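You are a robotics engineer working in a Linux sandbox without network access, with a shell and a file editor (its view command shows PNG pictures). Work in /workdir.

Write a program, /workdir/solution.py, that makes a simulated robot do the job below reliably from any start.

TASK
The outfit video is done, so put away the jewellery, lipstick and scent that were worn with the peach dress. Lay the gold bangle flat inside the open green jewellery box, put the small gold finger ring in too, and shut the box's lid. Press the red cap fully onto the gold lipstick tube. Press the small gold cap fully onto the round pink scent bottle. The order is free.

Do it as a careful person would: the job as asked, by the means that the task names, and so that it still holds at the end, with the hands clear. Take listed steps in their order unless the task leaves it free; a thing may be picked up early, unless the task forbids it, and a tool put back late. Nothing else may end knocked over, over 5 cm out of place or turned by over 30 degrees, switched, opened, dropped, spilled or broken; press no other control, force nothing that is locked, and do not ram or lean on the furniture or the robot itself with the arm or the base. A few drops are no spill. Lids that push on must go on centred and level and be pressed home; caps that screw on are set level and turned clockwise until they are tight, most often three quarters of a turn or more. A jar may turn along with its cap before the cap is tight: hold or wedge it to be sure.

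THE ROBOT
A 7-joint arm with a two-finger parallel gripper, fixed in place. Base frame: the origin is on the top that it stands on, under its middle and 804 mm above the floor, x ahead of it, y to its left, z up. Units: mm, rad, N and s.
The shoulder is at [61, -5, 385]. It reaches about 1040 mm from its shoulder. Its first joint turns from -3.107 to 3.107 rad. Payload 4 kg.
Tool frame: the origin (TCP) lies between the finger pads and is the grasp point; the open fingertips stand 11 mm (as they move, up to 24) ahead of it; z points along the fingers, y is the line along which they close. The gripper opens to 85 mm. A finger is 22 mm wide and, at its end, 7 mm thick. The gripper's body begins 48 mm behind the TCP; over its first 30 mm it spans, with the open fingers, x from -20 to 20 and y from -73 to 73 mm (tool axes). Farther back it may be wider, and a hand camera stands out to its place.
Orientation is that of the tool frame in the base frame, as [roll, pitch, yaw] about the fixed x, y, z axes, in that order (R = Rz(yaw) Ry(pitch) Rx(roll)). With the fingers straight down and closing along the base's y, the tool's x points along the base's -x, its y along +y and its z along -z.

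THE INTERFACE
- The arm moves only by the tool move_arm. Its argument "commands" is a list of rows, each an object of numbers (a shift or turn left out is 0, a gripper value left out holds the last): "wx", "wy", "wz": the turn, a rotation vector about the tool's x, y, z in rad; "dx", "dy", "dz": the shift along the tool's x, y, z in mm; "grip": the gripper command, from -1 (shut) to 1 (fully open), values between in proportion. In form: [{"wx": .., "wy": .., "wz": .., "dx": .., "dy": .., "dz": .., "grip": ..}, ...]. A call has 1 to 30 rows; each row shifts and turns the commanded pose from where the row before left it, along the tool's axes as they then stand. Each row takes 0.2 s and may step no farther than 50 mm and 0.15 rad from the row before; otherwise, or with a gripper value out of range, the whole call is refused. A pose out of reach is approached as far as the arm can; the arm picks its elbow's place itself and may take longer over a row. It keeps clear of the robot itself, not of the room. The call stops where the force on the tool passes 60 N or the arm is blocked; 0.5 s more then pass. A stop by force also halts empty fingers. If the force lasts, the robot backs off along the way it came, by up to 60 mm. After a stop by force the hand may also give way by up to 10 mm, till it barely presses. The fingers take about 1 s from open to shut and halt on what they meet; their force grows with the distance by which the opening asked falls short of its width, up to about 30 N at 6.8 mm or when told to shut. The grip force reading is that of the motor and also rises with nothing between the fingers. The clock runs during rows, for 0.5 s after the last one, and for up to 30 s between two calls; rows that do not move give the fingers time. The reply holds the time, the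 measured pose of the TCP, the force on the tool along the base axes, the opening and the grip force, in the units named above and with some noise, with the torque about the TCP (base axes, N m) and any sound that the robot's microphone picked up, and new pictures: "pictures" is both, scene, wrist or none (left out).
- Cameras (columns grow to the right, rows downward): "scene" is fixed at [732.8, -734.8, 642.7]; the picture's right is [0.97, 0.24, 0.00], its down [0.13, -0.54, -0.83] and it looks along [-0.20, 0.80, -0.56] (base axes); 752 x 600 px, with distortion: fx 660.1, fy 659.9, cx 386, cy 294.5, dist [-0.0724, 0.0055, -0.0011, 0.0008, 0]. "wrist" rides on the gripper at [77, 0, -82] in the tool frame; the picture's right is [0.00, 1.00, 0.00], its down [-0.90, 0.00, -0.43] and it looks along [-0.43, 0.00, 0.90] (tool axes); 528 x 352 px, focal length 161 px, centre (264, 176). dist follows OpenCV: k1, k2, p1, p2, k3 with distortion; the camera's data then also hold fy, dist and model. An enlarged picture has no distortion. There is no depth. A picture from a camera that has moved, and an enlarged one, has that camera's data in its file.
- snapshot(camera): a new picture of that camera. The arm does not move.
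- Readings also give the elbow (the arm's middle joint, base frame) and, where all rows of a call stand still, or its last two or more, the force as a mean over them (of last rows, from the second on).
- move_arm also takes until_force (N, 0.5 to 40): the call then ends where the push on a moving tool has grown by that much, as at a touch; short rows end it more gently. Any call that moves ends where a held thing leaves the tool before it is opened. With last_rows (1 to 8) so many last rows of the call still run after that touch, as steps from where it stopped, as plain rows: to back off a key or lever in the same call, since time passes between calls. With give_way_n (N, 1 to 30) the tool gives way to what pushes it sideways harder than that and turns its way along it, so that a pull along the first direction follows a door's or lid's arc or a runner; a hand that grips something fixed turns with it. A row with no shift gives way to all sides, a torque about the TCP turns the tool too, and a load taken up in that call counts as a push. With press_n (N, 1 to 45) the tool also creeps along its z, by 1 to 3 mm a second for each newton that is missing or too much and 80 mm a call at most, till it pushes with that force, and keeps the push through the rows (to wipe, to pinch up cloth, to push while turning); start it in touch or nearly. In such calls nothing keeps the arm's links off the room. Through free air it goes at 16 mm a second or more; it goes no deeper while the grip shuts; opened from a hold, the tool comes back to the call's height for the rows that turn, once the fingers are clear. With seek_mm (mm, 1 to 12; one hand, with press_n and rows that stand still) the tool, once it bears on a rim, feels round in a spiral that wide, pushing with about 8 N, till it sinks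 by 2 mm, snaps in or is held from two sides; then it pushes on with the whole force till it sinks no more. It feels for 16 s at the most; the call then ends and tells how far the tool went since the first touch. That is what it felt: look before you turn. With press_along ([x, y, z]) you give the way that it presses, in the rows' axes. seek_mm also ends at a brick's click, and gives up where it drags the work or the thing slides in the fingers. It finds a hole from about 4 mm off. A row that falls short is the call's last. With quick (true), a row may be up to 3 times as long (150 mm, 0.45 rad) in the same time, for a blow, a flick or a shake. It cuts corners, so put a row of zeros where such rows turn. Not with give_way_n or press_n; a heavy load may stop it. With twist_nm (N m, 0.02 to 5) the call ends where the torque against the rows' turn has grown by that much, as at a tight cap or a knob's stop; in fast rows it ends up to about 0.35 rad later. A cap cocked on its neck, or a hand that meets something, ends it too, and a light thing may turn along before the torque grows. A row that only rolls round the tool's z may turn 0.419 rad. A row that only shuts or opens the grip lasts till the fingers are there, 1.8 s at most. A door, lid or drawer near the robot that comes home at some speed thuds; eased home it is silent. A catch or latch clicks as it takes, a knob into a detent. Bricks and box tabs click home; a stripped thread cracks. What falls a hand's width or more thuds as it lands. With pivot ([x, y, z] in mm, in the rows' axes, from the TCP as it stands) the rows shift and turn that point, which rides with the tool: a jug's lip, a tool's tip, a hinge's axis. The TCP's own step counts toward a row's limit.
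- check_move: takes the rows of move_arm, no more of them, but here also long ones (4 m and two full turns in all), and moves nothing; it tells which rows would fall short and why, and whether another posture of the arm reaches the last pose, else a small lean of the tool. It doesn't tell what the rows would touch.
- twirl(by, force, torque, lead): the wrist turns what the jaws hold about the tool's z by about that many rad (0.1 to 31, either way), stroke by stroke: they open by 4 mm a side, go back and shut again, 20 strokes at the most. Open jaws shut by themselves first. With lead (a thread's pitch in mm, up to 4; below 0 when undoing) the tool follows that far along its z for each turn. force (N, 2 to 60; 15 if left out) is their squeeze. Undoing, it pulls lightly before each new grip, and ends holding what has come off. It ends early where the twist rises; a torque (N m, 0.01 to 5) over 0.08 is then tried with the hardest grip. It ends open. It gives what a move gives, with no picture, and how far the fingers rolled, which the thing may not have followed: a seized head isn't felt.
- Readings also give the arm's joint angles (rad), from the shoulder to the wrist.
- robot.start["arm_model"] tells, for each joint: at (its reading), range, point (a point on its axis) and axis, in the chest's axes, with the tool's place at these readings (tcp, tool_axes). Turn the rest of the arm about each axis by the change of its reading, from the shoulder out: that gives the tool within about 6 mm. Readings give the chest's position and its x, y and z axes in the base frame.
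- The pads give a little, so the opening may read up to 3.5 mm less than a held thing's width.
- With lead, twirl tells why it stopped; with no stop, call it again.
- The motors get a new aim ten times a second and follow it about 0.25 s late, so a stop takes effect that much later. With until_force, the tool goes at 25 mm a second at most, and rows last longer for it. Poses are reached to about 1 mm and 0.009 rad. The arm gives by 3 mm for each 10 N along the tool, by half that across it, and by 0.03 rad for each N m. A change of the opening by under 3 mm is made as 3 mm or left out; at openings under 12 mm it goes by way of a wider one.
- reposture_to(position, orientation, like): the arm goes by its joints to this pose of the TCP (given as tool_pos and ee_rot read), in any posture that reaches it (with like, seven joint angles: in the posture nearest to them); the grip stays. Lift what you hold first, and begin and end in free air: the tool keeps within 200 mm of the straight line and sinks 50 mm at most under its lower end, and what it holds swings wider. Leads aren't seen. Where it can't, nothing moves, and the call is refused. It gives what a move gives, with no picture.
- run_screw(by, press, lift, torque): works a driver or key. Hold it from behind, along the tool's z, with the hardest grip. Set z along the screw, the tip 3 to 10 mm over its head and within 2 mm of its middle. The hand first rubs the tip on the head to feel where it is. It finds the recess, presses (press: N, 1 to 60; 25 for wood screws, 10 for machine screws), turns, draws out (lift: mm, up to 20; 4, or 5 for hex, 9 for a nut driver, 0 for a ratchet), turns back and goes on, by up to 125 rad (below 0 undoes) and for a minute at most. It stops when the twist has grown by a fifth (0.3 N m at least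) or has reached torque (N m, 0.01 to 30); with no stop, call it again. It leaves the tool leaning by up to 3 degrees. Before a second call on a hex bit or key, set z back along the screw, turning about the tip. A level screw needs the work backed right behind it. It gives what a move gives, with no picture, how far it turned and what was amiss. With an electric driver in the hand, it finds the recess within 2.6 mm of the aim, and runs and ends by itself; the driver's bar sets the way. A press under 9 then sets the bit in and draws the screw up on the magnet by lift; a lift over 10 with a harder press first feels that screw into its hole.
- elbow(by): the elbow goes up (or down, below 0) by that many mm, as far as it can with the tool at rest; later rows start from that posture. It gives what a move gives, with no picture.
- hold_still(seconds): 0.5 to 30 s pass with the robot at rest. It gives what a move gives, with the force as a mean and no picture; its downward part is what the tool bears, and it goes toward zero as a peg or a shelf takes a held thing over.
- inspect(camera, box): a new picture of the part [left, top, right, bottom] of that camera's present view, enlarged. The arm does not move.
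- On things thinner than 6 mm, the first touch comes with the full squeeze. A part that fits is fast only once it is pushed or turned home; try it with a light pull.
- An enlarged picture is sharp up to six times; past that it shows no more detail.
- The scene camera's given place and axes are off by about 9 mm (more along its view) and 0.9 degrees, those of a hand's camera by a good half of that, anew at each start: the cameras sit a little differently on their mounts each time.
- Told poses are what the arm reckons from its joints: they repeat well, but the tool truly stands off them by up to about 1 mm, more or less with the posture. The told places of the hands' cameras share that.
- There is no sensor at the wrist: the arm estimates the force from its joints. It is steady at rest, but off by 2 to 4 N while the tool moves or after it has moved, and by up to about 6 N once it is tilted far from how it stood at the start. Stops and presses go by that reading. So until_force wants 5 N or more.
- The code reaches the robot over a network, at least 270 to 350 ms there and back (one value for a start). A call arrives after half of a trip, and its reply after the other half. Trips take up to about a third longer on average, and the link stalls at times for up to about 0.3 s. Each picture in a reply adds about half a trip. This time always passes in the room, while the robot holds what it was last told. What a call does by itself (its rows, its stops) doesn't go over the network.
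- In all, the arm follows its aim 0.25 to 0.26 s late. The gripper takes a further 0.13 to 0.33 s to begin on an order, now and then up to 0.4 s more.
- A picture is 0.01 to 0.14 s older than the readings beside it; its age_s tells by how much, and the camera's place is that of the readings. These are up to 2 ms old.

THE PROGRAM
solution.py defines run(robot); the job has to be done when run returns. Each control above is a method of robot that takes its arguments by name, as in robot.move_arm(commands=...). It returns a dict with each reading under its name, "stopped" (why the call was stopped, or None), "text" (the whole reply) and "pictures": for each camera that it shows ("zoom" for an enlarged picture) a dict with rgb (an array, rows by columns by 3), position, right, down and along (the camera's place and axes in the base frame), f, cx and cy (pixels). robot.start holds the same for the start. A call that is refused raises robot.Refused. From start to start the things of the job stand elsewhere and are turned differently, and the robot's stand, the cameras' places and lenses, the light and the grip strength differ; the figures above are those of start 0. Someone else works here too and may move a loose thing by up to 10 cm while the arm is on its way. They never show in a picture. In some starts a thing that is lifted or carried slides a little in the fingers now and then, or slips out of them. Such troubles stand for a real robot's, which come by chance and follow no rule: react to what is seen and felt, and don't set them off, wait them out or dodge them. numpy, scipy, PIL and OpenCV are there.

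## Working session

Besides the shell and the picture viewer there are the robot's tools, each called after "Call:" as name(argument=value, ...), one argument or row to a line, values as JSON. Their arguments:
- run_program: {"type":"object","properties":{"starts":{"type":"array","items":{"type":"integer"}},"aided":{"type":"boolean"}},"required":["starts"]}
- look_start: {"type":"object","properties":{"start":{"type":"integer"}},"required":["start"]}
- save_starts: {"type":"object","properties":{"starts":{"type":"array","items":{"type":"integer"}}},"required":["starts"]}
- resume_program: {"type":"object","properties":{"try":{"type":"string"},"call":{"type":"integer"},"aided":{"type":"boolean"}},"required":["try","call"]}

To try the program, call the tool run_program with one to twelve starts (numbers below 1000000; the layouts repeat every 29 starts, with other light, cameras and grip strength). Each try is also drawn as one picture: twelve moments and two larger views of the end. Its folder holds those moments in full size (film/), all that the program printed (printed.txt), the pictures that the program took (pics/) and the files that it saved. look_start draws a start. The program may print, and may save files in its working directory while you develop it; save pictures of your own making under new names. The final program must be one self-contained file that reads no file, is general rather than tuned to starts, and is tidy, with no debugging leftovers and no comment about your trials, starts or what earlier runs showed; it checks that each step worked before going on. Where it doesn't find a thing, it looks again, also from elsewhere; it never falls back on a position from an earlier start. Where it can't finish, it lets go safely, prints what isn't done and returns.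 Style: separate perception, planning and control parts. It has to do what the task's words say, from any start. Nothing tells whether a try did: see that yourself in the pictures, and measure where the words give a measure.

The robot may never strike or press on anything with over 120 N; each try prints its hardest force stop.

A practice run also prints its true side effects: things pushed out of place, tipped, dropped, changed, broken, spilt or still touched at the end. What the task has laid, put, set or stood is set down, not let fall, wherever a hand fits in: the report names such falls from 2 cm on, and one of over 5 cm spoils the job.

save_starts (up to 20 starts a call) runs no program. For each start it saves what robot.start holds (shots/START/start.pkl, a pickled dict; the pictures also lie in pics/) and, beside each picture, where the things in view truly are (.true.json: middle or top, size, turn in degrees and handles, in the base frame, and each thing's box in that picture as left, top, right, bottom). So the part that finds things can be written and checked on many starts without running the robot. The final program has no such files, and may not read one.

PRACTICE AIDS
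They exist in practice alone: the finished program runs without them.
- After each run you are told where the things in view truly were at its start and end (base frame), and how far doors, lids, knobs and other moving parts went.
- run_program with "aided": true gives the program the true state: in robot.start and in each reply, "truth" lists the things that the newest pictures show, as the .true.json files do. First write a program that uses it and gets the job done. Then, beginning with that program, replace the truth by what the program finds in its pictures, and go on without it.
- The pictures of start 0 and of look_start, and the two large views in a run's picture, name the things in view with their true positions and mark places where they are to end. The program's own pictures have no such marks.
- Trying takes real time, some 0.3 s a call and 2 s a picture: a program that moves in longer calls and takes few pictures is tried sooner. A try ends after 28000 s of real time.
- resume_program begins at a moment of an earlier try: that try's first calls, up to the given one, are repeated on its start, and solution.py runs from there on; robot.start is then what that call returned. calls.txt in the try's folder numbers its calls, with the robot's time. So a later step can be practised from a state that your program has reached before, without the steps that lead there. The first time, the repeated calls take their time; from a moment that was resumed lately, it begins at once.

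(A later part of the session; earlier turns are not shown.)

```bash
cd /workdir; grep -n "put_on gold cap" runs/048_start317/log.txt | head; awk '/> cap gold cap/{f=1} f' runs/048_start317/log.txt | cut -c1-200 | head -110
```

```text
398:> put_on gold cap #236 cpu 50
462:> put_on gold cap #265 cpu 51
488:> put_on gold cap #273 cpu 52
514:> put_on gold cap #281 cpu 52
540:> put_on gold cap #289 cpu 53
566:> put_on gold cap #297 cpu 53
592:> put_on gold cap #305 cpu 54
618:> put_on gold cap #313 cpu 54
644:> put_on gold cap #321 cpu 55
670:> put_on gold cap #329 cpu 55
> cap gold cap #236 cpu 50
> seated gold cap #236 cpu 50
> put_on gold cap #236 cpu 50
> locate gold cap #236 cpu 50
> search gold cap #236 cpu 50
   #237 watch jewellery box here 0.23 off 13 there 0.24 off 75 
   #237 watch scent bottle here 0.45 off 3 there 0.45 off 3 
   #237 watch lipstick here 0.21 off 4 there 0.21 off 7 
   #237 watch red cap here 0.02 off 2 there 0.02 off 22 
   #238 t 403.1 rows 30   [771.6, -160.4, 200.3] [-3.135, -0.484, -0.296] f [0.0, 0.3, 1.1] w 27.5 q [-0.2  0.9  0.1  1.3 -0.   0.5 -0.1]  
   #239 t 404.6 rows 3   [784.5, -199.9, 204.4] [-3.14, -0.517, -0.269] f [0.2, -1.7, 0.3] w 27.5 q [-0.3  0.9  0.   1.2 -0.   0.5  0. ]  
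   #240 t 405.7 rows 1   [785.7, -199.5, 207.1] [-3.136, -0.524, -0.272] f [1.0, -0.2, -0.4] w 27.5 q [-0.3  0.9 -0.   1.2 -0.   0.5  0. ]  
   #241 detect gold cap [(0.92, [913.0, -233.0, 6.0])]
   #242 fit gold cap 1 sup 0.98 [ 912.55 -233.56   -3.63] moved [-0.09  0.08  0.5 ] rot [0. 0. 0.]  ERR [ 0.55 -0.56 -0.38] tilt 0
> bring gold cap scent bottle #242 cpu 50
> locate scent bottle #242 cpu 50
> search scent bottle #242 cpu 50
   #243 watch jewellery box here 0.83 off 5 there 0.83 off 5 
   #243 watch scent bottle here 0.46 off 0 there 0.46 off 0 
   #243 watch lipstick here 0.21 off 4 there 0.21 off 7 
   #243 watch red cap here 0.03 off 2 there 0.03 off 2 
   #244 t 409.5 rows 6   [723.4, -268.8, 240.0] [3.138, -0.527, -0.379] f [0.4, -1.1, 0.9] w 27.5 q [-0.4  0.8  0.   1.4 -0.   0.5  0. ]  
   #245 detect scent bottle [(0.53, [846.0, -318.0, 29.0])]
   #246 fit scent bottle 1 sup 0.98 [ 845.5  -316.74   -0.23] moved [-1.22  0.48  3.9 ] rot [0. 0. 0.]  ERR [-0.5   0.26  1.97] tilt 0
   plan plan_transfer [ 905.06 -229.18   26.23] twist -0.33 tilt 40 span 696 
   plan plan_transfer [ 840.43 -310.95   82.23] twist -0.53 tilt 40 span 665 
> measure scent bottle #246 cpu 51
   #247 watch jewellery box here 0.83 off 6 there 0.83 off 6 
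   #247 watch scent bottle here 0.45 off 0 there 0.45 off 0 
   #247 watch lipstick here 0.21 off 3 there 0.21 off 3 
   #247 watch red cap here 0.03 off 2 there 0.03 off 1 
   #248 t 414.9 rows 12   [815.8, -219.8, 131.1] [3.14, -0.525, -0.906] f [-0.9, -1.4, 0.8] w 27.5 q [ 0.   1.2  0.5  0.9 -0.1  0.7 -0.8]  
   #250 t 417.3 rows 5   [758.8, -263.7, 130.1] [3.142, -0.525, -0.906] f [1.2, -0.2, 1.2] w 27.5 q [-0.   1.1  0.4  1.2 -0.1  0.5 -0.7]  
   #251 fit scent bottle 2 sup 0.98 [ 846.33 -316.95   -2.4 ] moved [-0.55  0.51  1.74] rot [0. 0. 0.]  ERR [ 0.33  0.05 -0.2 ] tilt 0
   plan plan_transfer [ 905.06 -229.18   26.23] twist -0.33 tilt 40 span 696 
   plan plan_transfer [ 840.08 -310.71   83.97] twist -0.53 tilt 40 span 665 
> take #251 cpu 51
   #252 t 419.6 rows 1 g=-0.13  [758.9, -263.4, 129.7] [3.14, -0.525, -0.906] f [1.3, -0.6, 1.2] w 37.7 q [-0.   1.1  0.4  1.2 -0.1  0.5 -0.7]  
> measure gold cap #252 cpu 51
   #253 watch jewellery box here 0.83 off 6 there 0.83 off 6 
   #253 watch scent bottle here 0.25 off 2 there 0.25 off 2 
   #253 watch lipstick here 0.21 off 4 there 0.21 off 7 
   #253 watch red cap here 0.03 off 2 there 0.03 off 2 
   #254 t 423.2 rows 10   [821.1, -173.2, 127.7] [-3.136, -0.522, -0.272] f [0.0, -2.2, 0.7] w 37.7 q [-0.2  1.1  0.   1.1  0.   0.4 -0.1]  
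   #256 t 425.8 rows 6   [801.5, -239.6, 126.7] [3.138, -0.527, -0.269] f [1.9, -1.1, 0.0] w 37.7 q [-0.3  1.1 -0.   1.1  0.   0.4  0. ]  
   #257 fit gold cap 2 sup 0.98 [ 912.17 -233.28   -2.04] moved [-0.93 -0.1   2.1 ] rot [0. 0. 0.]  ERR [ 0.17 -0.28  1.21] tilt 0
   #258 TRUTH rose scent bottle [846.0, -317.0, 31.0] (#257) -> [863.0, -223.0, 31.0] tilt 0
   #258 t 429.2 rows 10   [904.2, -228.2, 62.4] [-3.137, -0.696, -0.525] f [-1.4, -0.8, -2.7] w 37.7 q [-0.1  1.4  0.3  0.7 -0.   0.4 -0.4]  
   #259 t 430.5 rows 1   [904.4, -229.3, 65.6] [3.137, -0.698, -0.52] f [1.7, -1.7, 1.4] w 37.7 q [-0.1  1.4  0.3  0.7 -0.   0.4 -0.4]  
   #260 t 431.6 rows 1   [905.5, -228.8, 63.5] [3.137, -0.698, -0.52] f [1.1, -1.1, 1.5] w 37.7 q [-0.1  1.4  0.3  0.7 -0.   0.4 -0.4]  
   #261 watch jewellery box here 0.83 off 6 there 0.83 off 6 
   #261 watch scent bottle here 0.00 off 18 there 0.31 off 98 
   #261 watch lipstick here 0.21 off 3 there 0.21 off 3 
   #261 watch red cap here 0.03 off 2 there 0.03 off 2 
> sees_in_place #261 cpu 51
   #262 fit gold cap 1 sup 1.00 [ 912.74 -233.28   -2.91] moved [ 0.57 -0.   -0.87] rot [0. 0. 0.]  ERR [ 0.74 -0.28  0.34] tilt 0
   #263 t 435.0 rows 7  F [908.0, -230.4, 47.5] [3.141, -0.7, -0.52] f [0.5, -2.2, 2.4] w 37.7 q [-0.1  1.4  0.3  0.7 -0.   0.4 -0.4]  stopped in row 7: the force on the tool changed by as much as was
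   #264 t 436.1 rows 1   [904.1, -228.3, 64.3] [-3.141, -0.702, -0.52] f [0.0, 0.1, 2.8] w 37.7 q [-0.1  1.4  0.3  0.7 -0.   0.4 -0.4]  
< take SETBACK the fingers met something above the gold cap
< bring SETBACK the fingers met something above the gold cap
< put_on SETBACK the fingers met something above the gold cap
< cap SETBACK the fingers met something above the gold cap
> withdraw #264 cpu 51
   #265 t 437.5 rows 2   [903.9, -228.3, 99.8] [-3.141, -0.702, -0.52] f [-0.1, -0.3, -0.4] w 37.7 q [-0.1  1.3  0.3  0.8 -0.   0.4 -0.4]  
> cap gold cap #265 cpu 51
> seated gold cap #265 cpu 51
> put_on gold cap #265 cpu 51
> locate gold cap #265 cpu 51
> search gold cap #265 cpu 51
   #266 watch jewellery box here 0.83 off 5 there 0.83 off 5 
   #266 watch scent bottle here 0.00 off 16 there 0.53 off 98 ALARM [ 862.32 -219.77   30.8 ]
   #266 watch lipstick here 0.21 off 1 there 0.21 off 1 
   #266 watch red cap here 0.03 off 2 there 0.03 off 0 
   #267 t 441.4 rows 11   [785.3, -198.2, 210.1] [3.134, -0.527, -0.271] f [0.4, -0.7, 0.9] w 37.7 q [-0.3  0.9  0.   1.2  0.   0.5 -0. ]  
   #268 detect gold cap [(0.93, [913.0, -234.0, 6.0])]
   #269 fit gold cap 1 sup 0.99 [ 912.66 -233.58   -3.48] moved [-0.09  0.03  0.66] rot [0. 0. 0.]  ERR [ 0.66 -0.58 -0.23] tilt 0
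> bring gold cap scent bottle #269 cpu 52
> locate scent bottle #269 cpu 52
> search scent bottle #269 cpu 52
   #270 watch jewellery box here 0.83 off 6 there 0.83 off 6 
   #270 watch scent bottle here 0.49 off 0 there 0.49 off 0 
   #270 watch lipstick here 0.21 off 3 there 0.21 off 3 
   #270 watch red cap here 0.03 off 2 there 0.03 off 1 
   #271 t 445.2 rows 5   [734.1, -185.1, 241.9] [-3.14, -0.522, -0.267] f [1.2, -2.0, -0.1] w 37.7 q [-0.3  0.8 -0.   1.4  0.   0.4 -0. ]  
   #272 detect scent bottle [(0.55, [864.0, -223.0, 29.0])]
   #273 fit scent bottle 1 sup 0.98 [ 862.59 -222.63    0.51] moved [-1.43  0.65  4.64] rot [0. 0. 0.]  ERR [-0.41  0.37  2.71] tilt 0
< bring SETBACK the hand cannot take the gold cap as it lies
< put_on SETBACK the hand cannot take the gold cap as it lies
< cap SETBACK the hand cannot take the gold cap as it lies
> withdraw #273 cpu 52
> cap gold cap #273 cpu 52
> seated gold cap #273 cpu 52
> put_on gold cap #273 cpu 52
> locate gold cap #273 cpu 52
> search gold cap #273 cpu 52
   #274 watch jewellery box here 0.83 off 6 there 0.83 off 6 
   #274 watch scent bottle here 0.49 off 0 there 0.49 off 0 
   #274 watch lipstick here 0.20 off 0 there 0.20 off 9 
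   #274 watch red cap here 0.03 off 2 there 0.03 off 2 
   #275 t 448.9 rows 5   [785.4, -198.7, 206.5] [-3.14, -0.52, -0.267] f [0.5, 0.1, -0.9] w 37.7 q [-0.3  0.9 -0.   1.2  0.   0.5 -0. ]  
   #276 detect gold cap [(0.92, [913.0, -233.0, 6.0])]
   #277 fit gold cap 1 sup 0.98 [ 912.62 -233.56   -3.31] moved [-0.35  0.12  0.83] rot [0. 0. 0.]  ERR [ 0.62 -0.56 -0.06] tilt 0
> bring gold cap scent bottle #277 cpu 52
> locate scent bottle #277 cpu 52
> search scent bottle #277 cpu 52
   #278 watch jewellery box here 0.83 off 6 there 0.83 off 6 
   #278 watch scent bottle here 0.49 off 0 there 0.49 off 0 
   #278 watch lipstick here 0.21 off 3 there 0.21 off 3 
   #278 watch red cap here 0.03 off 2 there 0.03 off 2 
   #279 t 453.7 rows 10   [770.7, -129.6, 239.9] [3.14, -0.522, -0.792] f [0.7, -0.7, 0.7] w 37.7 q [ 0.2  0.9  0.5  1.2 -0.   0.7 -0.7]  
```

```bash
cd /workdir; cat src/e_planning.py
```

```text
# ======================================================================================
# Planning
# ======================================================================================

SHOULDER = np.array([60.0, 0.0, 385.0])
UPPER_ARM, FOREARM, WRIST_TO_TCP = 420.8, 314.4, 309.5
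STAND = [(ORIGIN, np.array([-135.0, -140.0, -10.0]), np.array([130.0, 265.0, 102.0])),
         (ORIGIN, np.array([-70.0, -70.0, 0.0]), np.array([125.0, 70.0, 450.0])),
         (ORIGIN, np.array([-115.0, 135.0, 0.0]), np.array([-15.0, 235.0, 1200.0]))]
EASY_DISTANCE = 480.0     # from the arm's axis; there the hand can turn and lean every way
CLUTTER_HEIGHT = 80.0     # what else lies about on the table is taken to be lower than this
DRAWING_OPENING = 22      # keeps the other fingertip clear of the ring while one is hooked into it
SPINS = np.radians(np.arange(0, 360, 15))


def attitude(heading, tilt=0.0):
    """Fingers down with the camera toward `heading`, then leaned so that they point that way by `tilt`."""
    return turn(UP * heading) @ turn([0, -tilt, 0]) @ np.diag([1.0, -1.0, -1.0])


def heading_of(R):
    return np.arctan2(R[0, 1], -R[1, 1])


def azimuth(point):
    return np.arctan2(point[1] - SHOULDER[1], point[0] - SHOULDER[0])


def table_place(distance, angle, z):
    """The place at a distance and an azimuth from the arm's upright axis."""
    return SHOULDER * [1, 1, 0] + distance * bearing(angle) + UP * z


def wrist_of(pose):
    return pose.p - WRIST_TO_TCP * pose.R[:, 2]


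def elbow_of(pose):
    """About where the arm puts its elbow: up, and leaning the way that the hand leans."""
    reach = wrist_of(pose) - SHOULDER
    along = 0.5 + (UPPER_ARM ** 2 - FOREARM ** 2) / (2 * reach @ reach)
    out = 0.7 * UP - pose.R[:, 2]
    out -= reach * (out @ reach) / (reach @ reach)
    return SHOULDER + along * reach + out * np.sqrt(max(0, UPPER_ARM ** 2 - along ** 2 * (reach @ reach)) / (out @ out))


def twist_of(pose):
    """How far the hand is turned from having its camera on the side away from the robot."""
    return wrap(heading_of(pose.R) - azimuth(wrist_of(pose)))


def wrist_bend(pose):
    """How far the fingers point along the forearm, and how far under it."""
    wrist = wrist_of(pose)
    span, outward = np.linalg.norm(wrist - SHOULDER), bearing(azimuth(wrist))
    bend = np.arccos(min(1, (FOREARM ** 2 + span ** 2 - UPPER_ARM ** 2) / (2 * FOREARM * span)))
    slope = np.arcsin((wrist[2] - SHOULDER[2]) / span) - bend
    return [pose.R[:, 2] @ (outward * np.cos(a) + UP * np.sin(a)) for a in (slope, slope - np.pi / 2)]


def stretch(pose):
    """How near the arm is to its limits of reach at a pose: 0 when at ease, infinite beyond them."""
    wrist = wrist_of(pose)
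    span, out = np.linalg.norm(wrist - SHOULDER), flat_distance(wrist, SHOULDER)
    if not 260 < span < 732 or out < 200:
        return np.inf
    along, under = wrist_bend(pose)
    if along < np.cos(1.9):
        return np.inf
    # A wrist that straightens may flip over, and so may the shoulder under a wrist that comes near its axis.
    flipping = 2.5 * max(0, 0.45 - under) + (max(0, 260 - out) / 40) ** 2
    reaching = (max(0, span - 660) / 45) ** 2 + (max(0, span - 716) / 5) ** 2
    return reaching + (max(0, 300 - span) / 30) ** 2 + flipping


def strain(pose):
    """The cost of working at a pose."""
    twist = abs(twist_of(pose))
    return stretch(pose) + 0.15 * twist ** 2 + 4 * max(0, twist - 2.55) if twist < 2.88 else np.inf


class Room:
    """What the hand has to keep clear of: the table, blocks that stand for things, and unknown clutter.

    It also keeps the hand from the poses in `failures`, so that a second try goes another way.
    """

    def __init__(self, table, blocks, clutter=(), failures=(), places=()):
        self.table, self.failures = table, failures
        self.blocks = [(frame @ level((low + high) / 2), (high - low) / 2) for frame, low, high in blocks]
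        self.clutter = cKDTree(clutter) if len(clutter) else None
        self.azimuths = [azimuth(place) for place in places]

    @classmethod
    def among(cls, table, things, clutter=(), failures=()):
        blocks = [part for thing in things for part in thing.blocks()]
        return cls(table, STAND + blocks, clutter, failures, [thing.middle for thing in things])

    def sway(self, pose):
        """The cost of an elbow that swings out beside all the things, to where walls and shelves may be."""
        elbow, known = elbow_of(pose), [azimuth(pose.p), *self.azimuths]
        beyond = np.clip(max(min(known) - azimuth(elbow), azimuth(elbow) - max(known)), 0, np.pi / 2)
        return (max(0, flat_distance(elbow, SHOULDER) * np.sin(beyond) - 40) / 35) ** 2

    def gaps(self, points):
        """For each of a stack of point sets its distance from the nearest block, up to 30."""
        cloud = points.reshape(-1, 3)
        low, high, gaps = cloud.min(0), cloud.max(0), np.full(len(cloud), 30.0)
        for frame, half in self.blocks:
            extent = np.abs(frame.R) @ half + 30
            if np.all((frame.p + extent > low) & (frame.p - extent < high)):
                near = np.flatnonzero(cloud[:, 2] < frame.p[2] + extent[2])
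                beyond = np.abs(frame.local(cloud[near])) - half
                x, y, z = beyond.T
                outside = np.sqrt(np.maximum(x, 0) ** 2 + np.maximum(y, 0) ** 2 + np.maximum(z, 0) ** 2)
                gaps[near] = np.minimum(gaps[near], outside)
        return gaps.reshape(points.shape[:-1]).min(-1)

    def risk(self, poses, body, wanted=14.0):
        """The cost of bringing the body to these poses; infinite if it would touch something."""
        pose = poses[0]
        first = pose.apply(body)
        if first[:, 2].min() < self.table - 1.5 or self.gaps(first) < 1.0:
            return np.inf
        gap = self.gaps(np.array([each.apply(body) for each in poses])).min()
        if gap < 1.0:
            return np.inf
        low = first[first[:, 2] < self.table + CLUTTER_HEIGHT]
        crowding = 0.0
        if self.clutter is not None and len(low):
            crowding = np.mean(np.clip(1 - self.clutter.query(low[:, :2])[0] / 25, 0, 1) ** 2)
        headroom = first[body[:, 2] < -50, 2].min() - self.table
        repeats = sum(max(0, 1 - np.linalg.norm(failure.p - pose.p) / 100 - angle_between(failure.R, pose.R) / 0.6)
                      for failure in self.failures)
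        tightness = max(0, 1 - gap / wanted) ** 2 + max(0, 1 - headroom / 35) ** 2
        return 4 * tightness + 8 * crowding + repeats + self.sway(pose)


def cheapest(options, surcharge):
    """Of (cost, option) pairs the one whose cost and surcharge are least: (total, option)."""
    best = (np.inf, None)
    for cost, option in sorted(options, key=lambda pair: pair[0]):
        if cost >= best[0]:
            break
        total = cost + surcharge(option)
        if total < best[0]:
            best = (total, option)
    return best


def between(start, goal, step):
    """Poses along the straight way from one pose to another, without the first."""
    swing = Rotation.from_matrix(goal.R @ start.R.T).as_rotvec()
    count = max(1, int(np.ceil(max(np.linalg.norm(goal.p - start.p) / step, np.linalg.norm(swing) / 0.13))))
    return [Pose(start.p + share * (goal.p - start.p), turn(share * swing) @ start.R)
            for share in np.arange(1, count + 1) / count]


def length_of(stops):
    return sum(map(flat_distance, stops, stops[1:]))


def track(stops, count):
    """So many evenly spaced places on a way by the stops that bends round the robot, without the first."""
    marks = np.cumsum([0] + [flat_distance(a, b) + 1 for a, b in zip(stops, stops[1:])])
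    distances, angles = [flat_distance(stop, SHOULDER) for stop in stops], [azimuth(stop) for stop in stops]
    return np.array([table_place(np.interp(mark, marks, distances), np.interp(mark, marks, angles), 0)
                     for mark in np.linspace(0, marks[-1], count + 1)[1:]])


def exposure(edge, stops):
    """The cost of carrying a thing by the stops, for the chance that it would go over the table's edge if it fell."""
    beyond = edge.local(track(stops, 20))[:, 0] if edge else -np.inf
    return length_of(stops) / 25 * np.mean(np.exp(np.minimum(beyond, 20) / 40))


def sweep(start, twist, goal, way, turning, leaning):
    """Poses that take the hand round the robot by the places in `way`; `turning` and `leaning` time its turns."""
    def lean(pose):
        return attitude(heading_of(pose.R)).T @ pose.R

    def heading(pose, twist):
        return twist + wrap(azimuth(wrist_of(pose)) - azimuth(pose.p))

    stops, climb = [start.p, *way, goal.p], goal.p[2] - start.p[2]
    first, last = heading(start, twist), heading(goal, twist_of(goal))
    swing = Rotation.from_matrix(lean(start).T @ lean(goal)).as_rotvec()
    count = int(np.hypot(length_of(stops), climb) / 30 + (abs(last - first) + np.linalg.norm(swing)) / 0.13) + 1
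    poses = []
    for share, place in zip(np.arange(1, count + 1) / count, track(stops, count)):
        turned, leaned = (np.interp(share, timing, (0, 1)) for timing in (turning, leaning))
        R = attitude(azimuth(place) + first + turned * (last - first)) @ lean(start) @ turn(leaned * swing)
        poses.append(Pose(place + UP * (start.p[2] + share * climb), R))
    return poses


def outside(box, points):
    """How far each point lies beside the box, seen from above."""
    return np.linalg.norm(np.maximum(np.abs(box.pose.local(points)[..., :2]) - BOX_HALF, 0), axis=-1)


def ways_across(start, goal, box, edge):
    """(cost, places passed) of the best ways between two places: round the box and away from the edge, if given."""
    ways = [[]] + [[(start + goal) / 2 - edge.R[:, 0] * inward] for inward in (0, 40) if edge]
    for margin in (45, 80, 120) if box else ():
        corners = box.pose.apply(np.array([(1, 1, 0), (1, -1, 0), (-1, -1, 0), (-1, 1, 0)]) * [*BOX_HALF + margin, 0])
        ways += [[corners[(first + step * k) % 4] for k in range(count)]
                 for first in range(4) for step, count in ((1, 1), (1, 2), (-1, 2))]
    options = [((length_of([start, *way, goal]) - flat_distance(start, goal)) / 200, way) for way in ways
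               if not (box and way) or outside(box, track([start, *way, goal], 30)).min() > 0]
    options.append((3, [table_place(EASY_DISTANCE, (azimuth(start) + azimuth(goal)) / 2, 0)]))
    options = [(cost + exposure(edge, [start, *way, goal]), way) for cost, way in options]
    return sorted(options[:-1], key=lambda pair: pair[0])[:8] + options[-1:]


def plan_route(start, twist, goal, body, room, hazards=None):
    """A way up from `start`, across above the clutter, and down to `goal`, as low as is safe: (cost, poses).

    For a loaded hand, `hazards` are the open box and the table's edge. So that nothing can fall into the
    one from a height, or over the other, the way keeps from both, and is rather long than high.
    """
    def raised(pose, height, slanted):
        rise = max(0.0, room.table + height - pose.apply(body)[:, 2].min())
        return pose.shifted(rise * (pose.R[:, 2] / min(pose.R[2, 2], -0.5) if slanted else UP))

    def build(height, slanted, *manner):
        top, far = raised(start, height, slanted), raised(goal, height, slanted)
        return between(start, top, 15), sweep(top, twist, far, *manner), between(far, goal, 15)

    def surcharge(option):
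        up, across, down = build(*option)
        effort = max(stretch(pose) for pose in across + down) + min(max(stretch(pose) for pose in up), 3.0)
        if effort == np.inf:
            return np.inf
        points = np.array([pose.apply(body) for pose in up + across + down])
        gaps = room.gaps(points)
        wanted = np.concatenate([np.full(len(up), ends[0]), np.full(len(across), 20), np.full(len(down), ends[1])])
        if np.any(gaps < np.minimum(1.0, wanted - 0.5)):
            return np.inf
        sag = max(0.0, room.table + CLUTTER_HEIGHT - points[len(up):len(up) + len(across), :, 2].min())
        sway = max(0, max(map(room.sway, across[::2])) - max(room.sway(start), room.sway(goal)))
        cost = 0.2 * effort + sway + sag / 5 + np.max(np.minimum(wanted, 20) - gaps).clip(0) / 3
        if shun:
            margins = outside(shun, points[:, body[:, 2] > 15].mean(1))
            cost += max(0, min(30, margins[0], margins[-1]) - margins.min()) / 4
        return cost

    shun, edge = hazards or (None, None)
    ends = room.gaps(np.array([start.apply(body), goal.apply(body)]))
    ways = ways_across(start.p, goal.p, shun, edge)
    timings = {(0, 1): 0, (0, 0.4): 0.15, (0.6, 1): 0.15}
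    options = [(extra + rise / (15 if hazards else 80) + 0.2 * slanted + timings[turning] + timings[leaning],
                (CLUTTER_HEIGHT + 6 + rise, slanted, way, turning, leaning))
               for rise, slanted, (extra, way), turning, leaning
               in itertools.product((0, 30, 65, 110, 160), (False, True), ways, timings, timings)]
    cost, option = cheapest(options, surcharge)
    if option is None:
        return cost, None
    up, across, down = build(*option)
    return cost, [up[-1], *across, down[-1]]


def plan_views(point, distance, shifts, seat, body, room, like=None, slant=0.38, avoid=()):
    """Poses, `shifts` apart sideways, from which the hand camera sees a point past the fingers.

    They keep to the orientation `like`, or else look at about `slant` from the vertical; and they keep
    the camera away from the places in `avoid`.
    """
    sight = turn([0, -0.2, 0]) @ UP
    tilts = np.radians(np.arange(-30, 61, 10))
    attitudes = [attitude(azimuth(point) + spin, tilt) for spin in SPINS[::2] for tilt in tilts]
    options = []
    for R in attitudes + ([] if like is None else [like]):
        ray = R @ sight
        for extra in (0, 30, 60, 100):
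            eye = point - (distance + extra) * ray
            poses = [Pose(eye + shift * R[:, 1] - R @ seat.p, R) for shift in shifts]
            if like is None:
                off = 3 * abs(np.arccos(-ray[2]) - slant) + 0.5 * abs(twist_of(poses[0]))
            else:
                off = 3 * angle_between(R, like)
            stale = sum(max(0, 4 - np.linalg.norm(eye - place) / 40) for place in avoid)
            options.append((max(map(strain, poses)) + off + stale + extra / 60, poses))

    def surcharge(poses):
        if min(pose.apply(body)[:, 2].min() for pose in poses) < room.table + CLUTTER_HEIGHT + 5:
            return np.inf
        lines = np.linspace(point, [pose.apply(seat.p) for pose in poses], 40)[5:]
        wanted = np.minimum(15, np.linalg.norm(lines[:, 0] - point, axis=1) / 4)
        return room.risk(poses, body, 30) + 8 * max(0, 1 - np.min(room.gaps(lines) / wanted)) ** 2

    _, poses = cheapest(options, surcharge)
    if poses is None:
        raise Setback("there is no place to look from")
    return poses


def calibration_poses(point, seat, room):
    """Poses that show a point to the hand camera from many sides and in many parts of its picture.
< truncated lines 300-314 >
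...   choices = (Pose(point - R @ seen_at + UP * rise, R) for R in attitudes for rise in (0, 50))
        poses += itertools.islice(filter(is_safe, choices), 1)
    return poses


@dataclass(frozen=True)
class Hold:
    """How a thing is gripped."""
    width: float          # between the pads
    opening: float        # to go round the thing
    height: float         # of the pads' lowest corner above the thing's foot
    sides: tuple          # how far beside the thing's middle the grip may lie
    tilts: tuple          # in degrees
    tilt_cost: float
    slides: tuple = ()    # how far off the pads' middle an upright grip may also lie
    sag: float = 0.0      # how far the thing's free side may sink while it is carried


HOLDS = {BANGLE: Hold(5.6, 22, 0.2, (-32.2, 32.2), (0, 8, -8, 16, -16, 24, 32), 10.0, sag=16.0),
         RING: Hold(24.4, 38, 0.2, (0,), (0, 4, -4, 8, -8, 12, -12, 16, -16, 20, -20, 26), 35.0, (-6, 6)),
         RED_CAP: Hold(19.2, 35, 13.0, (0,), tuple(range(-20, 71, 5)), 1.5),
         GOLD_CAP: Hold(21.0, 37, 5.0, (0,), tuple(range(-20, 71, 5)), 1.5)}


def low_corner(tilt, opening):
    """The point between the fingertips' lowest corners, in the frame of a tool that leans by `tilt`."""
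    return np.array([-PAD_HALF if tilt >= 0 else PAD_HALF, 0, fingertip(opening)])


def grips_for(name):
    """(cost, pose of the tool in the thing's frame) for each way to hold a thing."""
    hold, grips = HOLDS[name], []
    for tilt, side in itertools.product(np.radians(hold.tilts), hold.sides):
        R, corner = attitude(0, tilt), low_corner(tilt, hold.width)
        # A leaning pad reaches low only near its corner, so the thing is taken nearer to that.
        if name in SOCKETS:
            ahead = PAD_HALF * np.cos(2 * tilt)
        else:
            ahead = min(PAD_HALF, 0.19 * Thing(name, ORIGIN).height / max(abs(np.tan(tilt)), 1e-3))
        grip = Pose(np.array([np.sign(corner[0]) * ahead, side, hold.height]) - R @ corner, R)
        grips.append((hold.tilt_cost * abs(tilt), grip))
        grips += [(abs(slide) / 4, grip.shifted([slide, 0, 0])) for slide in hold.slides if tilt == 0]
    return grips


@dataclass(frozen=True)
class Visit:
    """A pose at which the hand works, and the one above it from which it comes and to which it returns."""
    pose: Pose
    hover: Pose

    def shifted(self, by):
        return Visit(self.pose.shifted(by), self.hover.shifted(by))

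    def shaft(self):
        """Poses on the way out, and on past the hover."""
        way = self.hover.p - self.pose.p
        return [self.pose.shifted(share * way) for share in (0, 0.2, 0.4, 0.6, 0.8, 1, 1.4, 1.8)]


def plan_visit(spots, grip, body, room, rise, slanted=False, wish=lambda hover: 0):
    """The best Visit that has the tool at `grip` on a round thing at one of the (cost, pose) spots: (cost, visit).

    The hand leaves straight up or, if `slanted`, also along its fingers. `wish` adds to the cost of a hover.
    """
    options = []
    for (cost, spot), spun in itertools.product(spots, [level(np.zeros(3), spin) @ grip for spin in SPINS]):
        pose = spot @ spun
        if pose.R[2, 2] < -0.25:
            for extra, way in [(0, UP), (0.1, -pose.R[:, 2])][:1 + slanted]:
                visit = Visit(pose, pose.shifted(way * rise))
                effort = max(strain(pose), strain(visit.hover)) + 5 * abs(pose.R[2, 1])
                options.append((cost + extra + effort + wish(visit.hover), visit))
    return cheapest(options, lambda visit: room.risk(visit.shaft(), body))


def gripping_body(name):
    """Points of the hand that goes round a thing and closes on it."""
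    shut = hand_points(round(HOLDS[name].width))
    return np.vstack([hand_points(HOLDS[name].opening), shut[shut[:, 2] > 0]])


def carried_body(name, grip, sag=0.0):
    """Points of the hand, opened enough to let go, and of the thing that it holds at `grip`."""
    points = Thing(name, ORIGIN).points()[::3]
    levers = np.abs(grip.local(points)[:, 1:2])
    return np.vstack([hand_points(release_opening(name)), grip.local(points - UP * sag * levers / levers.max())])


def release_opening(name):
    return max(15, round(HOLDS[name].width + 8))


def plan_placing(name, grip, origin, spots, room):
    """The best (cost, Visit) that puts a thing, held at `grip` and brought from `origin`, at one of the spots."""
    body, spot = carried_body(name, grip), spots[0][1]
    if name in SOCKETS:
        return plan_visit(spots, grip, body, room, 22 + SOCKETS[name].rim - SOCKETS[name].home)
    entry = 140 * np.sign(spot.local(origin)[1]) * spot.R[:, 1]
    return plan_visit(spots, grip, body, room, BOX_HEIGHT - BOX_FLOOR + HOLDS[name].sag + 3.5,
                      wish=lambda hover: 0.5 * min(strain(hover.shifted(entry)), 4))


def plan_transfer(thing, room, spots, room_at_spots):
    """The Visits that pick a thing up and, in the same grip, put it at one of the spots; None if there are none."""
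    visits, body = {}, gripping_body(thing.name)

    def picking(grip, wish):
        return plan_visit([(0, thing.pose)], grip, body, room, thing.height + 15, True, wish)

    def surcharge(grip):
        cost, pick = picking(grip, lambda hover: 0)
        more, put = plan_placing(thing.name, grip, thing.middle, spots, room_at_spots) if pick else (0, None)
        if put:
            cost, pick = picking(grip, lambda hover: 0.6 * abs(twist_of(hover) - twist_of(put.hover)))
        visits[id(grip)] = pick, put
        return cost + more

    _, grip = cheapest(grips_for(thing.name), surcharge)
    return grip and visits[id(grip)]


def plan_drawing(ring, room):
    """How a leaning fingertip, hooked into the ring, draws it to where upright fingers can grip it: (Visit, way).

    None if that is not needed, or not possible.
    """
    upright = [(cost, grip) for cost, grip in grips_for(RING) if grip.R[2, 2] < -np.cos(0.1)]
    body, core = hand_points(DRAWING_OPENING), ring.middle + lathe((ring.radius - 4, 0))

    @lru_cache(maxsize=None)
    def unease(*way):
        spot = ring.pose.shifted(way)
        return min(plan_visit([(cost, spot)], grip, gripping_body(RING), room, 19)[0] for cost, grip in upright)

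    def surcharge(drawing):
        visit, way = drawing
        if room.gaps(np.linspace(core, core + way, 20)).min() < 0.5:
            return np.inf
        cost = room.risk([*visit.shaft(), visit.pose.shifted(way / 2), visit.pose.shifted(way)], body)
        if cost == np.inf:
            return cost
        track = np.linspace(ring.middle, ring.middle + way, 7)[2:, :2]
        margin = room.clutter.query(track)[0].min() if room.clutter else np.inf    # the table's edge counts as clutter
        return cost + max(0, 35 - margin) / 3 + unease(*way)

    as_it_lies = unease(0, 0, 0)
    if as_it_lies <= 6:
        return None
    options = []
    for tilt, side, spin in itertools.product(np.radians((30, -30, 42, -42, 52, 60)), (-1, 1), SPINS):
        R = attitude(spin + np.pi * (tilt > 0), tilt)
        hook = low_corner(tilt, DRAWING_OPENING) + [0, side * (DRAWING_OPENING / 2 + 3.5), 0]
        pose = Pose(ring.pose.p + 2 * bearing(spin) - R @ hook, R)
        visit = Visit(pose, pose.shifted(15 * (UP - R[:, 2])))
        for way in np.outer((20, 30, 45, 65, 90, 130), bearing(spin)):
            effort = np.linalg.norm(way) / 20 + abs(tilt) + strain(pose) + strain(pose.shifted(way))
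            options.append((effort, (visit, way)))
    cost, drawing = cheapest(options, surcharge)
    return drawing if cost < as_it_lies else None


def plan_pushing(cap, room):
    """The Visit at which the shut fingertips bear on the top of a cap."""
    visits = []
    for tilt in np.radians(np.arange(0, 61, 10)):
        R = attitude(0, tilt)
        grip = Pose(UP * cap.height - R @ [-PAD_HALF * (tilt > 0), 0, fingertip(0)], R)
        cost, visit = plan_visit([(0, cap.pose)], grip, hand_points(0), room, 20)
        visits.append((cost + 3 * tilt, visit))
    _, visit = min(visits, key=lambda pair: pair[0])
    if visit is None:
        raise Setback(f"the hand cannot get onto the {cap.name}")
    return visit


def gate_offsets(hover, body, box):
    """Level shifts that take the fingertips and what they hold from over the box to beside it, away from the lid."""
    tips = hover.apply(body[body[:, 2] > 15])
    ways = [box.pose.R @ bearing(angle) for angle in np.radians(np.arange(80, 281, 20))]
    return [way * next(d for d in range(0, 400, 5) if outside(box, tips + d * way).min() > 12) for way in ways]


def plan_lookout(hover, offsets, start, wish, body, room):
    """A pose at one of the offsets from a hover, from which the hand can come in; `wish` adds to a pose's cost."""
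    def surcharge(pose):
        cost = room.risk([pose, pose.shifted(UP * 30)], body) + room.risk(between(pose, hover, 10), body, 4)
        return cost + wish(pose) if cost < np.inf else cost

    poses = [hover.shifted(offset) for offset in offsets]
    options = [(strain(pose) + (flat_distance(start.p, pose.p) + flat_distance(pose.p, hover.p)) / 200, pose)
               for pose in poses]
    return cheapest(options, surcharge)[1] or hover


def excess_width(thing, R):
    """By how much a cap that lies askew between the fingers of a tool is wider than its girth."""
    return max(0, round(np.ptp(thing.points() @ R[:, 1]) - HOLDS[thing.name].width)) if thing.name in SOCKETS else 0


def plan_righting(cap, room, spots, steps=3):
    """The next move that brings a fallen cap toward standing on its mouth: (cost, (pick, put)).

    One grip turns it by a quarter at the most, or only takes it to where the arm has the room for that.
    """
    hold, outlooks = HOLDS[cap.name], {}
    fingers = hand_points(round(hold.width))

    def visit(pose):
        return Visit(pose, pose.shifted(UP * 35))

    def effort(pose):
        return max(strain(pose), strain(pose.shifted(UP * (CLUTTER_HEIGHT + 10))))

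    def risk(pose, pick):
        return room.risk(visit(pose).shaft(), hand_points(hold.opening + excess_width(cap, pick.R)))

    def moves(tilt, headings, swings):
        """The best pick at this lean, and the ways to put the cap down again, swung by one of the angles."""
        picks = []
        for heading in headings:
            R = attitude(heading, tilt)
            pose = Pose(cap.middle - R[:, 2] * (fingertip(hold.width) - 5), R)
            pose = pose.shifted(UP * max(0, room.table + 1.5 - pose.apply(fingers)[:, 2].min()))
            picks.append((effort(pose) + 0.5 * abs(tilt) + excess_width(cap, R) / 10, pose))
        cost, pick = cheapest(picks, lambda pose: risk(pose, pose))
        if pick is None:
            return
        held = replace(cap, pose=pick.inverse() @ cap.pose)
        for swing, spot, heading in itertools.product(swings, spots, SPINS[::2]):
            R = attitude(heading, tilt + swing)
            upward = round((R @ held.axis)[2])
            if -0.6 < tilt + swing < 1.1 and upward >= max(cap.axis[2] - 0.1, 2 - steps):
                pose = Pose(spot - R @ held.middle, R)
                lowest = pose.apply(np.vstack([fingers, held.points()]))[:, 2].min()
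                pose = pose.shifted(UP * (room.table - lowest))
                way = flat_distance(spot, cap.middle) / 200
                yield cost + effort(pose) + way + 4 * (1 - upward), (pick, pose, replace(cap, pose=pose @ held.pose))

    def surcharge(move):
        pick, put, laid = move
        cost, lie = risk(put, pick), (*np.round(laid.middle[:2]), *np.round(laid.axis * 3))
        if laid.axis[2] < 0.7 and cost < np.inf:
            if lie not in outlooks:
                outlooks[lie] = plan_righting(laid, room, [laid.middle], 1 - round(laid.axis[2]))[0]
            cost += min(outlooks[lie], 40 if laid.axis[2] > cap.axis[2] + 0.5 else np.inf)    # any gain is worth having
        return cost

    def best(headings, swings):
        tilts = np.radians((-33, 0, 20, 40, 57))
        return cheapest([move for tilt in tilts for move in moves(tilt, headings, swings)], surcharge)

    # A cap that is as long as it is wide can also be taken by its ends; any cap can be carried askew.
    quarters = np.array((0, 1, 2, 3) if abs(cap.height - hold.width) < 2 else (0, 2))
    square = SPINS if abs(cap.axis[2]) > 0.7 else np.arctan2(cap.axis[1], cap.axis[0]) + np.pi / 2 * quarters
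    cost, move = best(square, (-np.pi / 2, 0, np.pi / 2))
    if move is None and steps > 2:
        cost, move = best(SPINS, (0,))
    return cost, move and (visit(move[0]), visit(move[1]))


def floor_spots(box, other=None):
    """(cost, pose) of places on the box's floor; best in the middle, or round or within the `other` hoop."""
    if other is None:
        options = [(abs(x) / 40 + abs(y) / 25, x, y) for x in (-4, 0) for y in range(-21, 22, 7)]
    else:
        centre = np.clip(box.pose.local(other.middle)[:2], (-8, -20), (4, 20))
        options = [(np.hypot(x, y) / 4, *(centre + (x, y))) for x in (-8, -4, 0) for y in (-8, -4, 0, 4, 8)]
    return [(cost, box.pose @ level((x, y, BOX_FLOOR))) for cost, x, y in options]


def lies_in(thing, box):
    """Whether a hoop lies on the box's floor, and flat if it is the bangle."""
    is_between_walls = np.all(np.abs(box.pose.local(thing.middle)[:2]) < (BOX_INNER_HALF + BOX_HALF) / 2)
    top = box.pose.local(thing.points())[:, 2].max() - BOX_FLOOR
    return bool(is_between_walls and top < (13 if thing.name == BANGLE else 30))


def plan_closing(box, room):
    """Poses that take the lid from open to shut by its knob; the first is the one above the knob."""
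    head = KNOB + UP * 10.5
    lids = [replace(box, lid=angle).lid_pose for angle in np.linspace(box.lid, 0, 21)]
    slab = Room(0, [(ORIGIN, *box.blocks()[-2][1:])])

    def path(side, first, last, offset):
        upright = box.pose.R @ attitude(0 if side > 0 else np.pi)
        pinch = np.array([-side * offset, 0, fingertip(KNOB_WIDTH) - 5])
        leans = [turn(box.pose.R[:, 1] * lean) @ upright for lean in np.linspace(first, last, len(lids))]
        return [Pose(lid.apply(head) - R @ pinch, R) for lid, R in zip(lids, leans)]

    def surcharge(poses):
        fingers = np.array([lid.local(pose.apply(hand_points(KNOB_WIDTH))) for lid, pose in zip(lids, poses)])
        gap = slab.gaps(fingers).min()
        return np.inf if gap < 0.5 else max(0, 2.5 - gap) + room.risk(poses[::2], hand_points(KNOB_WIDTH + 16))

    options, first_leans, last_leans = [], (0.45, 0.3, 0.15, 0.07, 0), (0, -0.15, -0.3, 0.15)
    for side, first, last, offset in itertools.product((1, -1), first_leans, last_leans, (5, 7)):
        poses = path(side, min(first, box.lid), last, offset)
        options.append((max(map(strain, poses[::4])) + 2 * abs(last) - first + 0.3 * (side < 0) + offset / 5, poses))
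    _, poses = cheapest(options, surcharge)
    if poses is None:
        raise Setback("the hand cannot follow the lid")
    return [poses[0].shifted(-45 * poses[0].R[:, 2]), *poses]
```

```bash
cd /workdir; sed -n 1,269p src/d_cameras.py | grep -n "def displaced" ; awk '/^def displaced/{f=1} f{print} /^def /&&!/displaced/&&f{exit}' src/d_cameras.py; cat src/f_control.py; grep -n "scent\|BOTTLE" src/b_shapes.py; ls runs/048_start317 | head -30; ls dev
```

```text
66:def displaced(view, thing, others):
def displaced(view, thing, others):
    """The thing at another place nearby, if a view plainly shows it there rather than at its own; else None."""
    colours, scale = unexplained(view, others), view.f / view.depth(thing.middle)
    (here, _), (there, moved) = (match(view, colours, thing, int(reach * scale)) for reach in (12, 115))
    return moved if there > max(0.36, here + 0.22) and flat_distance(moved.middle, thing.middle) < 130 else None


def screens_of(things):
# ======================================================================================
# Control
# ======================================================================================

TOUCH = 7.0               # the least push that the arm's force reading tells from its own errors
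SEATING_PRESS = 12.0      # on a cap that has snapped
PRESS_LIMIT = 38.0


class Arm:
    """Moves the tool. Every move is reckoned from the pose last measured."""

    def __init__(self, robot):
        self.robot = robot
        self.reading = robot.start
        self.offsets = np.zeros(7)    # of the joints from their readings

    @property
    def screws(self):
        return joint_screws(self.robot.start, self.reading["joint angles"])

    @property
    def drift(self):
        return drift_of(self.offsets, self.screws)

    @property
    def pose(self):
        return self.drift @ tool_pose(self.reading)

    @property
    def twist(self):
        """The hand's twist, counted past a half turn the way that the wrist is wound."""
        joints = self.reading["joint angles"]
        wound = joints[4] + joints[6]
        twist = twist_of(self.pose)
        return twist - 2 * np.pi * np.sign(twist) if abs(twist) > 2 and twist * wound < 0 else twist

    @property
    def opening(self):
        return self.reading["grip_width"]

    @property
    def push(self):
        """The force with which things push the tool up."""
        return self.reading["ft_force"][2]

    @property
    def sound(self):
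        return str(self.reading.get("heard") or "")

    def follow(self, poses, step=45.0, **options):
        """Go through the poses in turn; tells why the arm stopped early, or None."""
        rows, last = [], self.pose
        for pose in poses:
            for point in between(last, pose, step):
                shift, swing = last.local(point.p), Rotation.from_matrix(last.R.T @ point.R).as_rotvec()
                rows.append(dict(zip(("dx", "dy", "dz", "wx", "wy", "wz"), map(float, (*shift, *swing)))))
                last = point
        for first in range(0, len(rows), 30):
            self.reading = self.robot.move_arm(commands=rows[first:first + 30], **options)
            if self.reading["stopped"]:
                return self.reading["stopped"]
        return None

    def go(self, poses, step=45.0):
        """Go through poses in free air."""
        stopped = self.follow(poses, step)
        if not stopped and 3 < np.linalg.norm(self.pose.p - poses[-1].p) < 40:
            stopped = self.follow(poses[-1:], step)
        if stopped:
            raise Setback(f"the arm {stopped}")
        if np.linalg.norm(self.pose.p - poses[-1].p) > 12:
            raise Setback("the arm fell short")

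    def rise(self, by):
        if by > 0.5:
            self.follow([self.pose.shifted(UP * by)], 20)

    def settle(self, goal, tolerance, tries=5):
        """Correct the tool's place until it is level with the goal to within the tolerance."""
        for _ in range(tries):
            if flat_distance(self.pose.p, goal.p) < tolerance and abs(self.pose.p[2] - goal.p[2]) < 1.2 \
                    and angle_between(self.pose.R, goal.R) < 0.012:
                break
            self.go([goal])

    def feel(self, goal, step=5.0):
        """Go toward a pose until something is touched; tells whether it was."""
        return self.follow([goal], step, until_force=TOUCH) is not None

    def raise_elbow(self):
        """Bring the elbow back up if the hand's turns have swung it aside, unless that might flip the wrist."""
        pose = self.pose
        if flat_distance(self.reading["elbow"], elbow_of(pose)) > 50 and wrist_bend(pose)[1] > 0.3:
            with suppress(self.robot.Refused):
                self.reading = self.robot.elbow(by=200)

    def unwind(self):
        """Go high up and into the posture that the planning takes for granted: elbow up, wrist not flipped."""
        joints = self.reading["joint angles"]
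        if abs(joints[2]) < 0.5 and abs(joints[4]) < 0.7 and joints[5] > 0:
            return
        self.follow([self.pose.shifted(UP * max(0, 340 - self.pose.p[2]))])
        angle = float(np.clip(azimuth(self.pose.p), -0.4, 1.3))
        with suppress(self.robot.Refused):
            self.reading = self.robot.reposture_to(position=table_place(EASY_DISTANCE, angle, 360).tolist(),
                                                   orientation=[np.pi, 0.0, angle],
                                                   like=[angle, 0.45, 0.0, 1.45, 0.0, 1.25, 0.0])

    def grip(self, opening):
        self.reading = self.robot.move_arm(commands=[{"grip": float(np.clip(opening / 42.5 - 1, -1, 1))}])

    def step_down(self, line, depth):
        """Move the aim down by `depth`, and sideways back onto the upright line through a pose."""
        pose = self.pose
        shift = np.append(np.clip(line.p[:2] - pose.p[:2], -1.5, 1.5), -depth)
        return self.follow([Pose(pose.p + shift, line.R)])

    def press(self, line, rim, home):
        """Push down along an upright line; `rim` and `home` are the tool's heights with the cap at those places.

        Tells how it ended: "home" at a snap, "rim" where the cap caught on the rim, or "stuck".
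        """
        idle, outcome, heights = self.push, "stuck", [np.inf] * 3
        for _ in range(50):
            z, force = self.pose.p[2], self.push - idle
            heights.append(z)
            if "snap" in self.sound:
                outcome = "home"
            if z > rim - 3 and (force > TOUCH or heights[-4] - z < 1.0):
                return "rim"
            if force > (SEATING_PRESS if outcome == "home" else PRESS_LIMIT) or z < home - 5:
                break
            if self.step_down(line, 1.6 if z > rim - 3 or z < home + 4 else 3.0):
                break
        self.rise(0.3 * max(0, self.push - idle - 3))
        return outcome

94:LIPSTICK, RED_CAP, BOTTLE, GOLD_CAP = "lipstick", "red cap", "scent bottle", "gold cap"
96:TALL_THINGS = (BOX, BOTTLE, LIPSTICK, RED_CAP)
107:SOCKETS = {RED_CAP: Socket(LIPSTICK, 45.5, 28.5), GOLD_CAP: Socket(BOTTLE, 67.5, 56.0)}
114:    BOTTLE: [("pink", lathe((21, 4), (23, 10), (22, 44), (19, 52))),
calls.txt
film
film.png
i101.pkl
i145.pkl
i154.pkl
i159.pkl
log.txt
o010_jewellerybox.jpg
o013_scentbottle.jpg
o016_lipstick.jpg
o020_redcap.jpg
o023_bangle.jpg
o026_ring.jpg
o029_goldcap.jpg
o031_ring.jpg
o033_ring.jpg
o036_ring.jpg
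o038_ring.jpg
o040_ring.jpg
o042_ring.jpg
o045_ring.jpg
o047_ring.jpg
o049_ring.jpg
o051_ring.jpg
o053_ring.jpg
o055_ring.jpg
o059_bangle.jpg
o063_jewellerybox.jpg
o068_jewellerybox.jpg
base.py
brief.sh
build.sh
cal1.py
cal2.py
cal3.py
cal4.py
calall.py
calcheck.py
calfit.py
caljoint.py
calset.pkl
calset.py
captilt.py
clut1.py
clutter.pkl
conf1.py
crops.py
data.py
dbg15.py
debug.py
det1.py
dims.py
dims2.py
draw1.py
draw2.py
drops.py
edit.py
elb1.py
elb2.py
exp.sh
exp_cap.py
exp_drop.py
exp_head.py
exp_hold.py
exp_tilt.py
final_a.py
flips.py
flips2.py
gate.py
geo.py
hooktest.py
inhand2.py
inject_cap.py
int1.py
lay.py
lib.py
lint.py
m0.jpg
m1.jpg
m2.jpg
m3.jpg
m4.jpg
map1.py
mont.py
mont2.py
mounts.pkl
plan1.py
plan2.py
right1.py
right2.py
right3.py
right4.py
right5.py
rims.py
route1.py
rr.sh
shelf.py
shelf2.py
src_016
src_019
src_020
src_023
src_024
src_025
src_025b
src_028
src_030b
src_a
summ.py
sup.py
sups.py
t.jpg
t2.jpg
tile.py
tilt1.py
v1.py
v2.py
watch1.py
```

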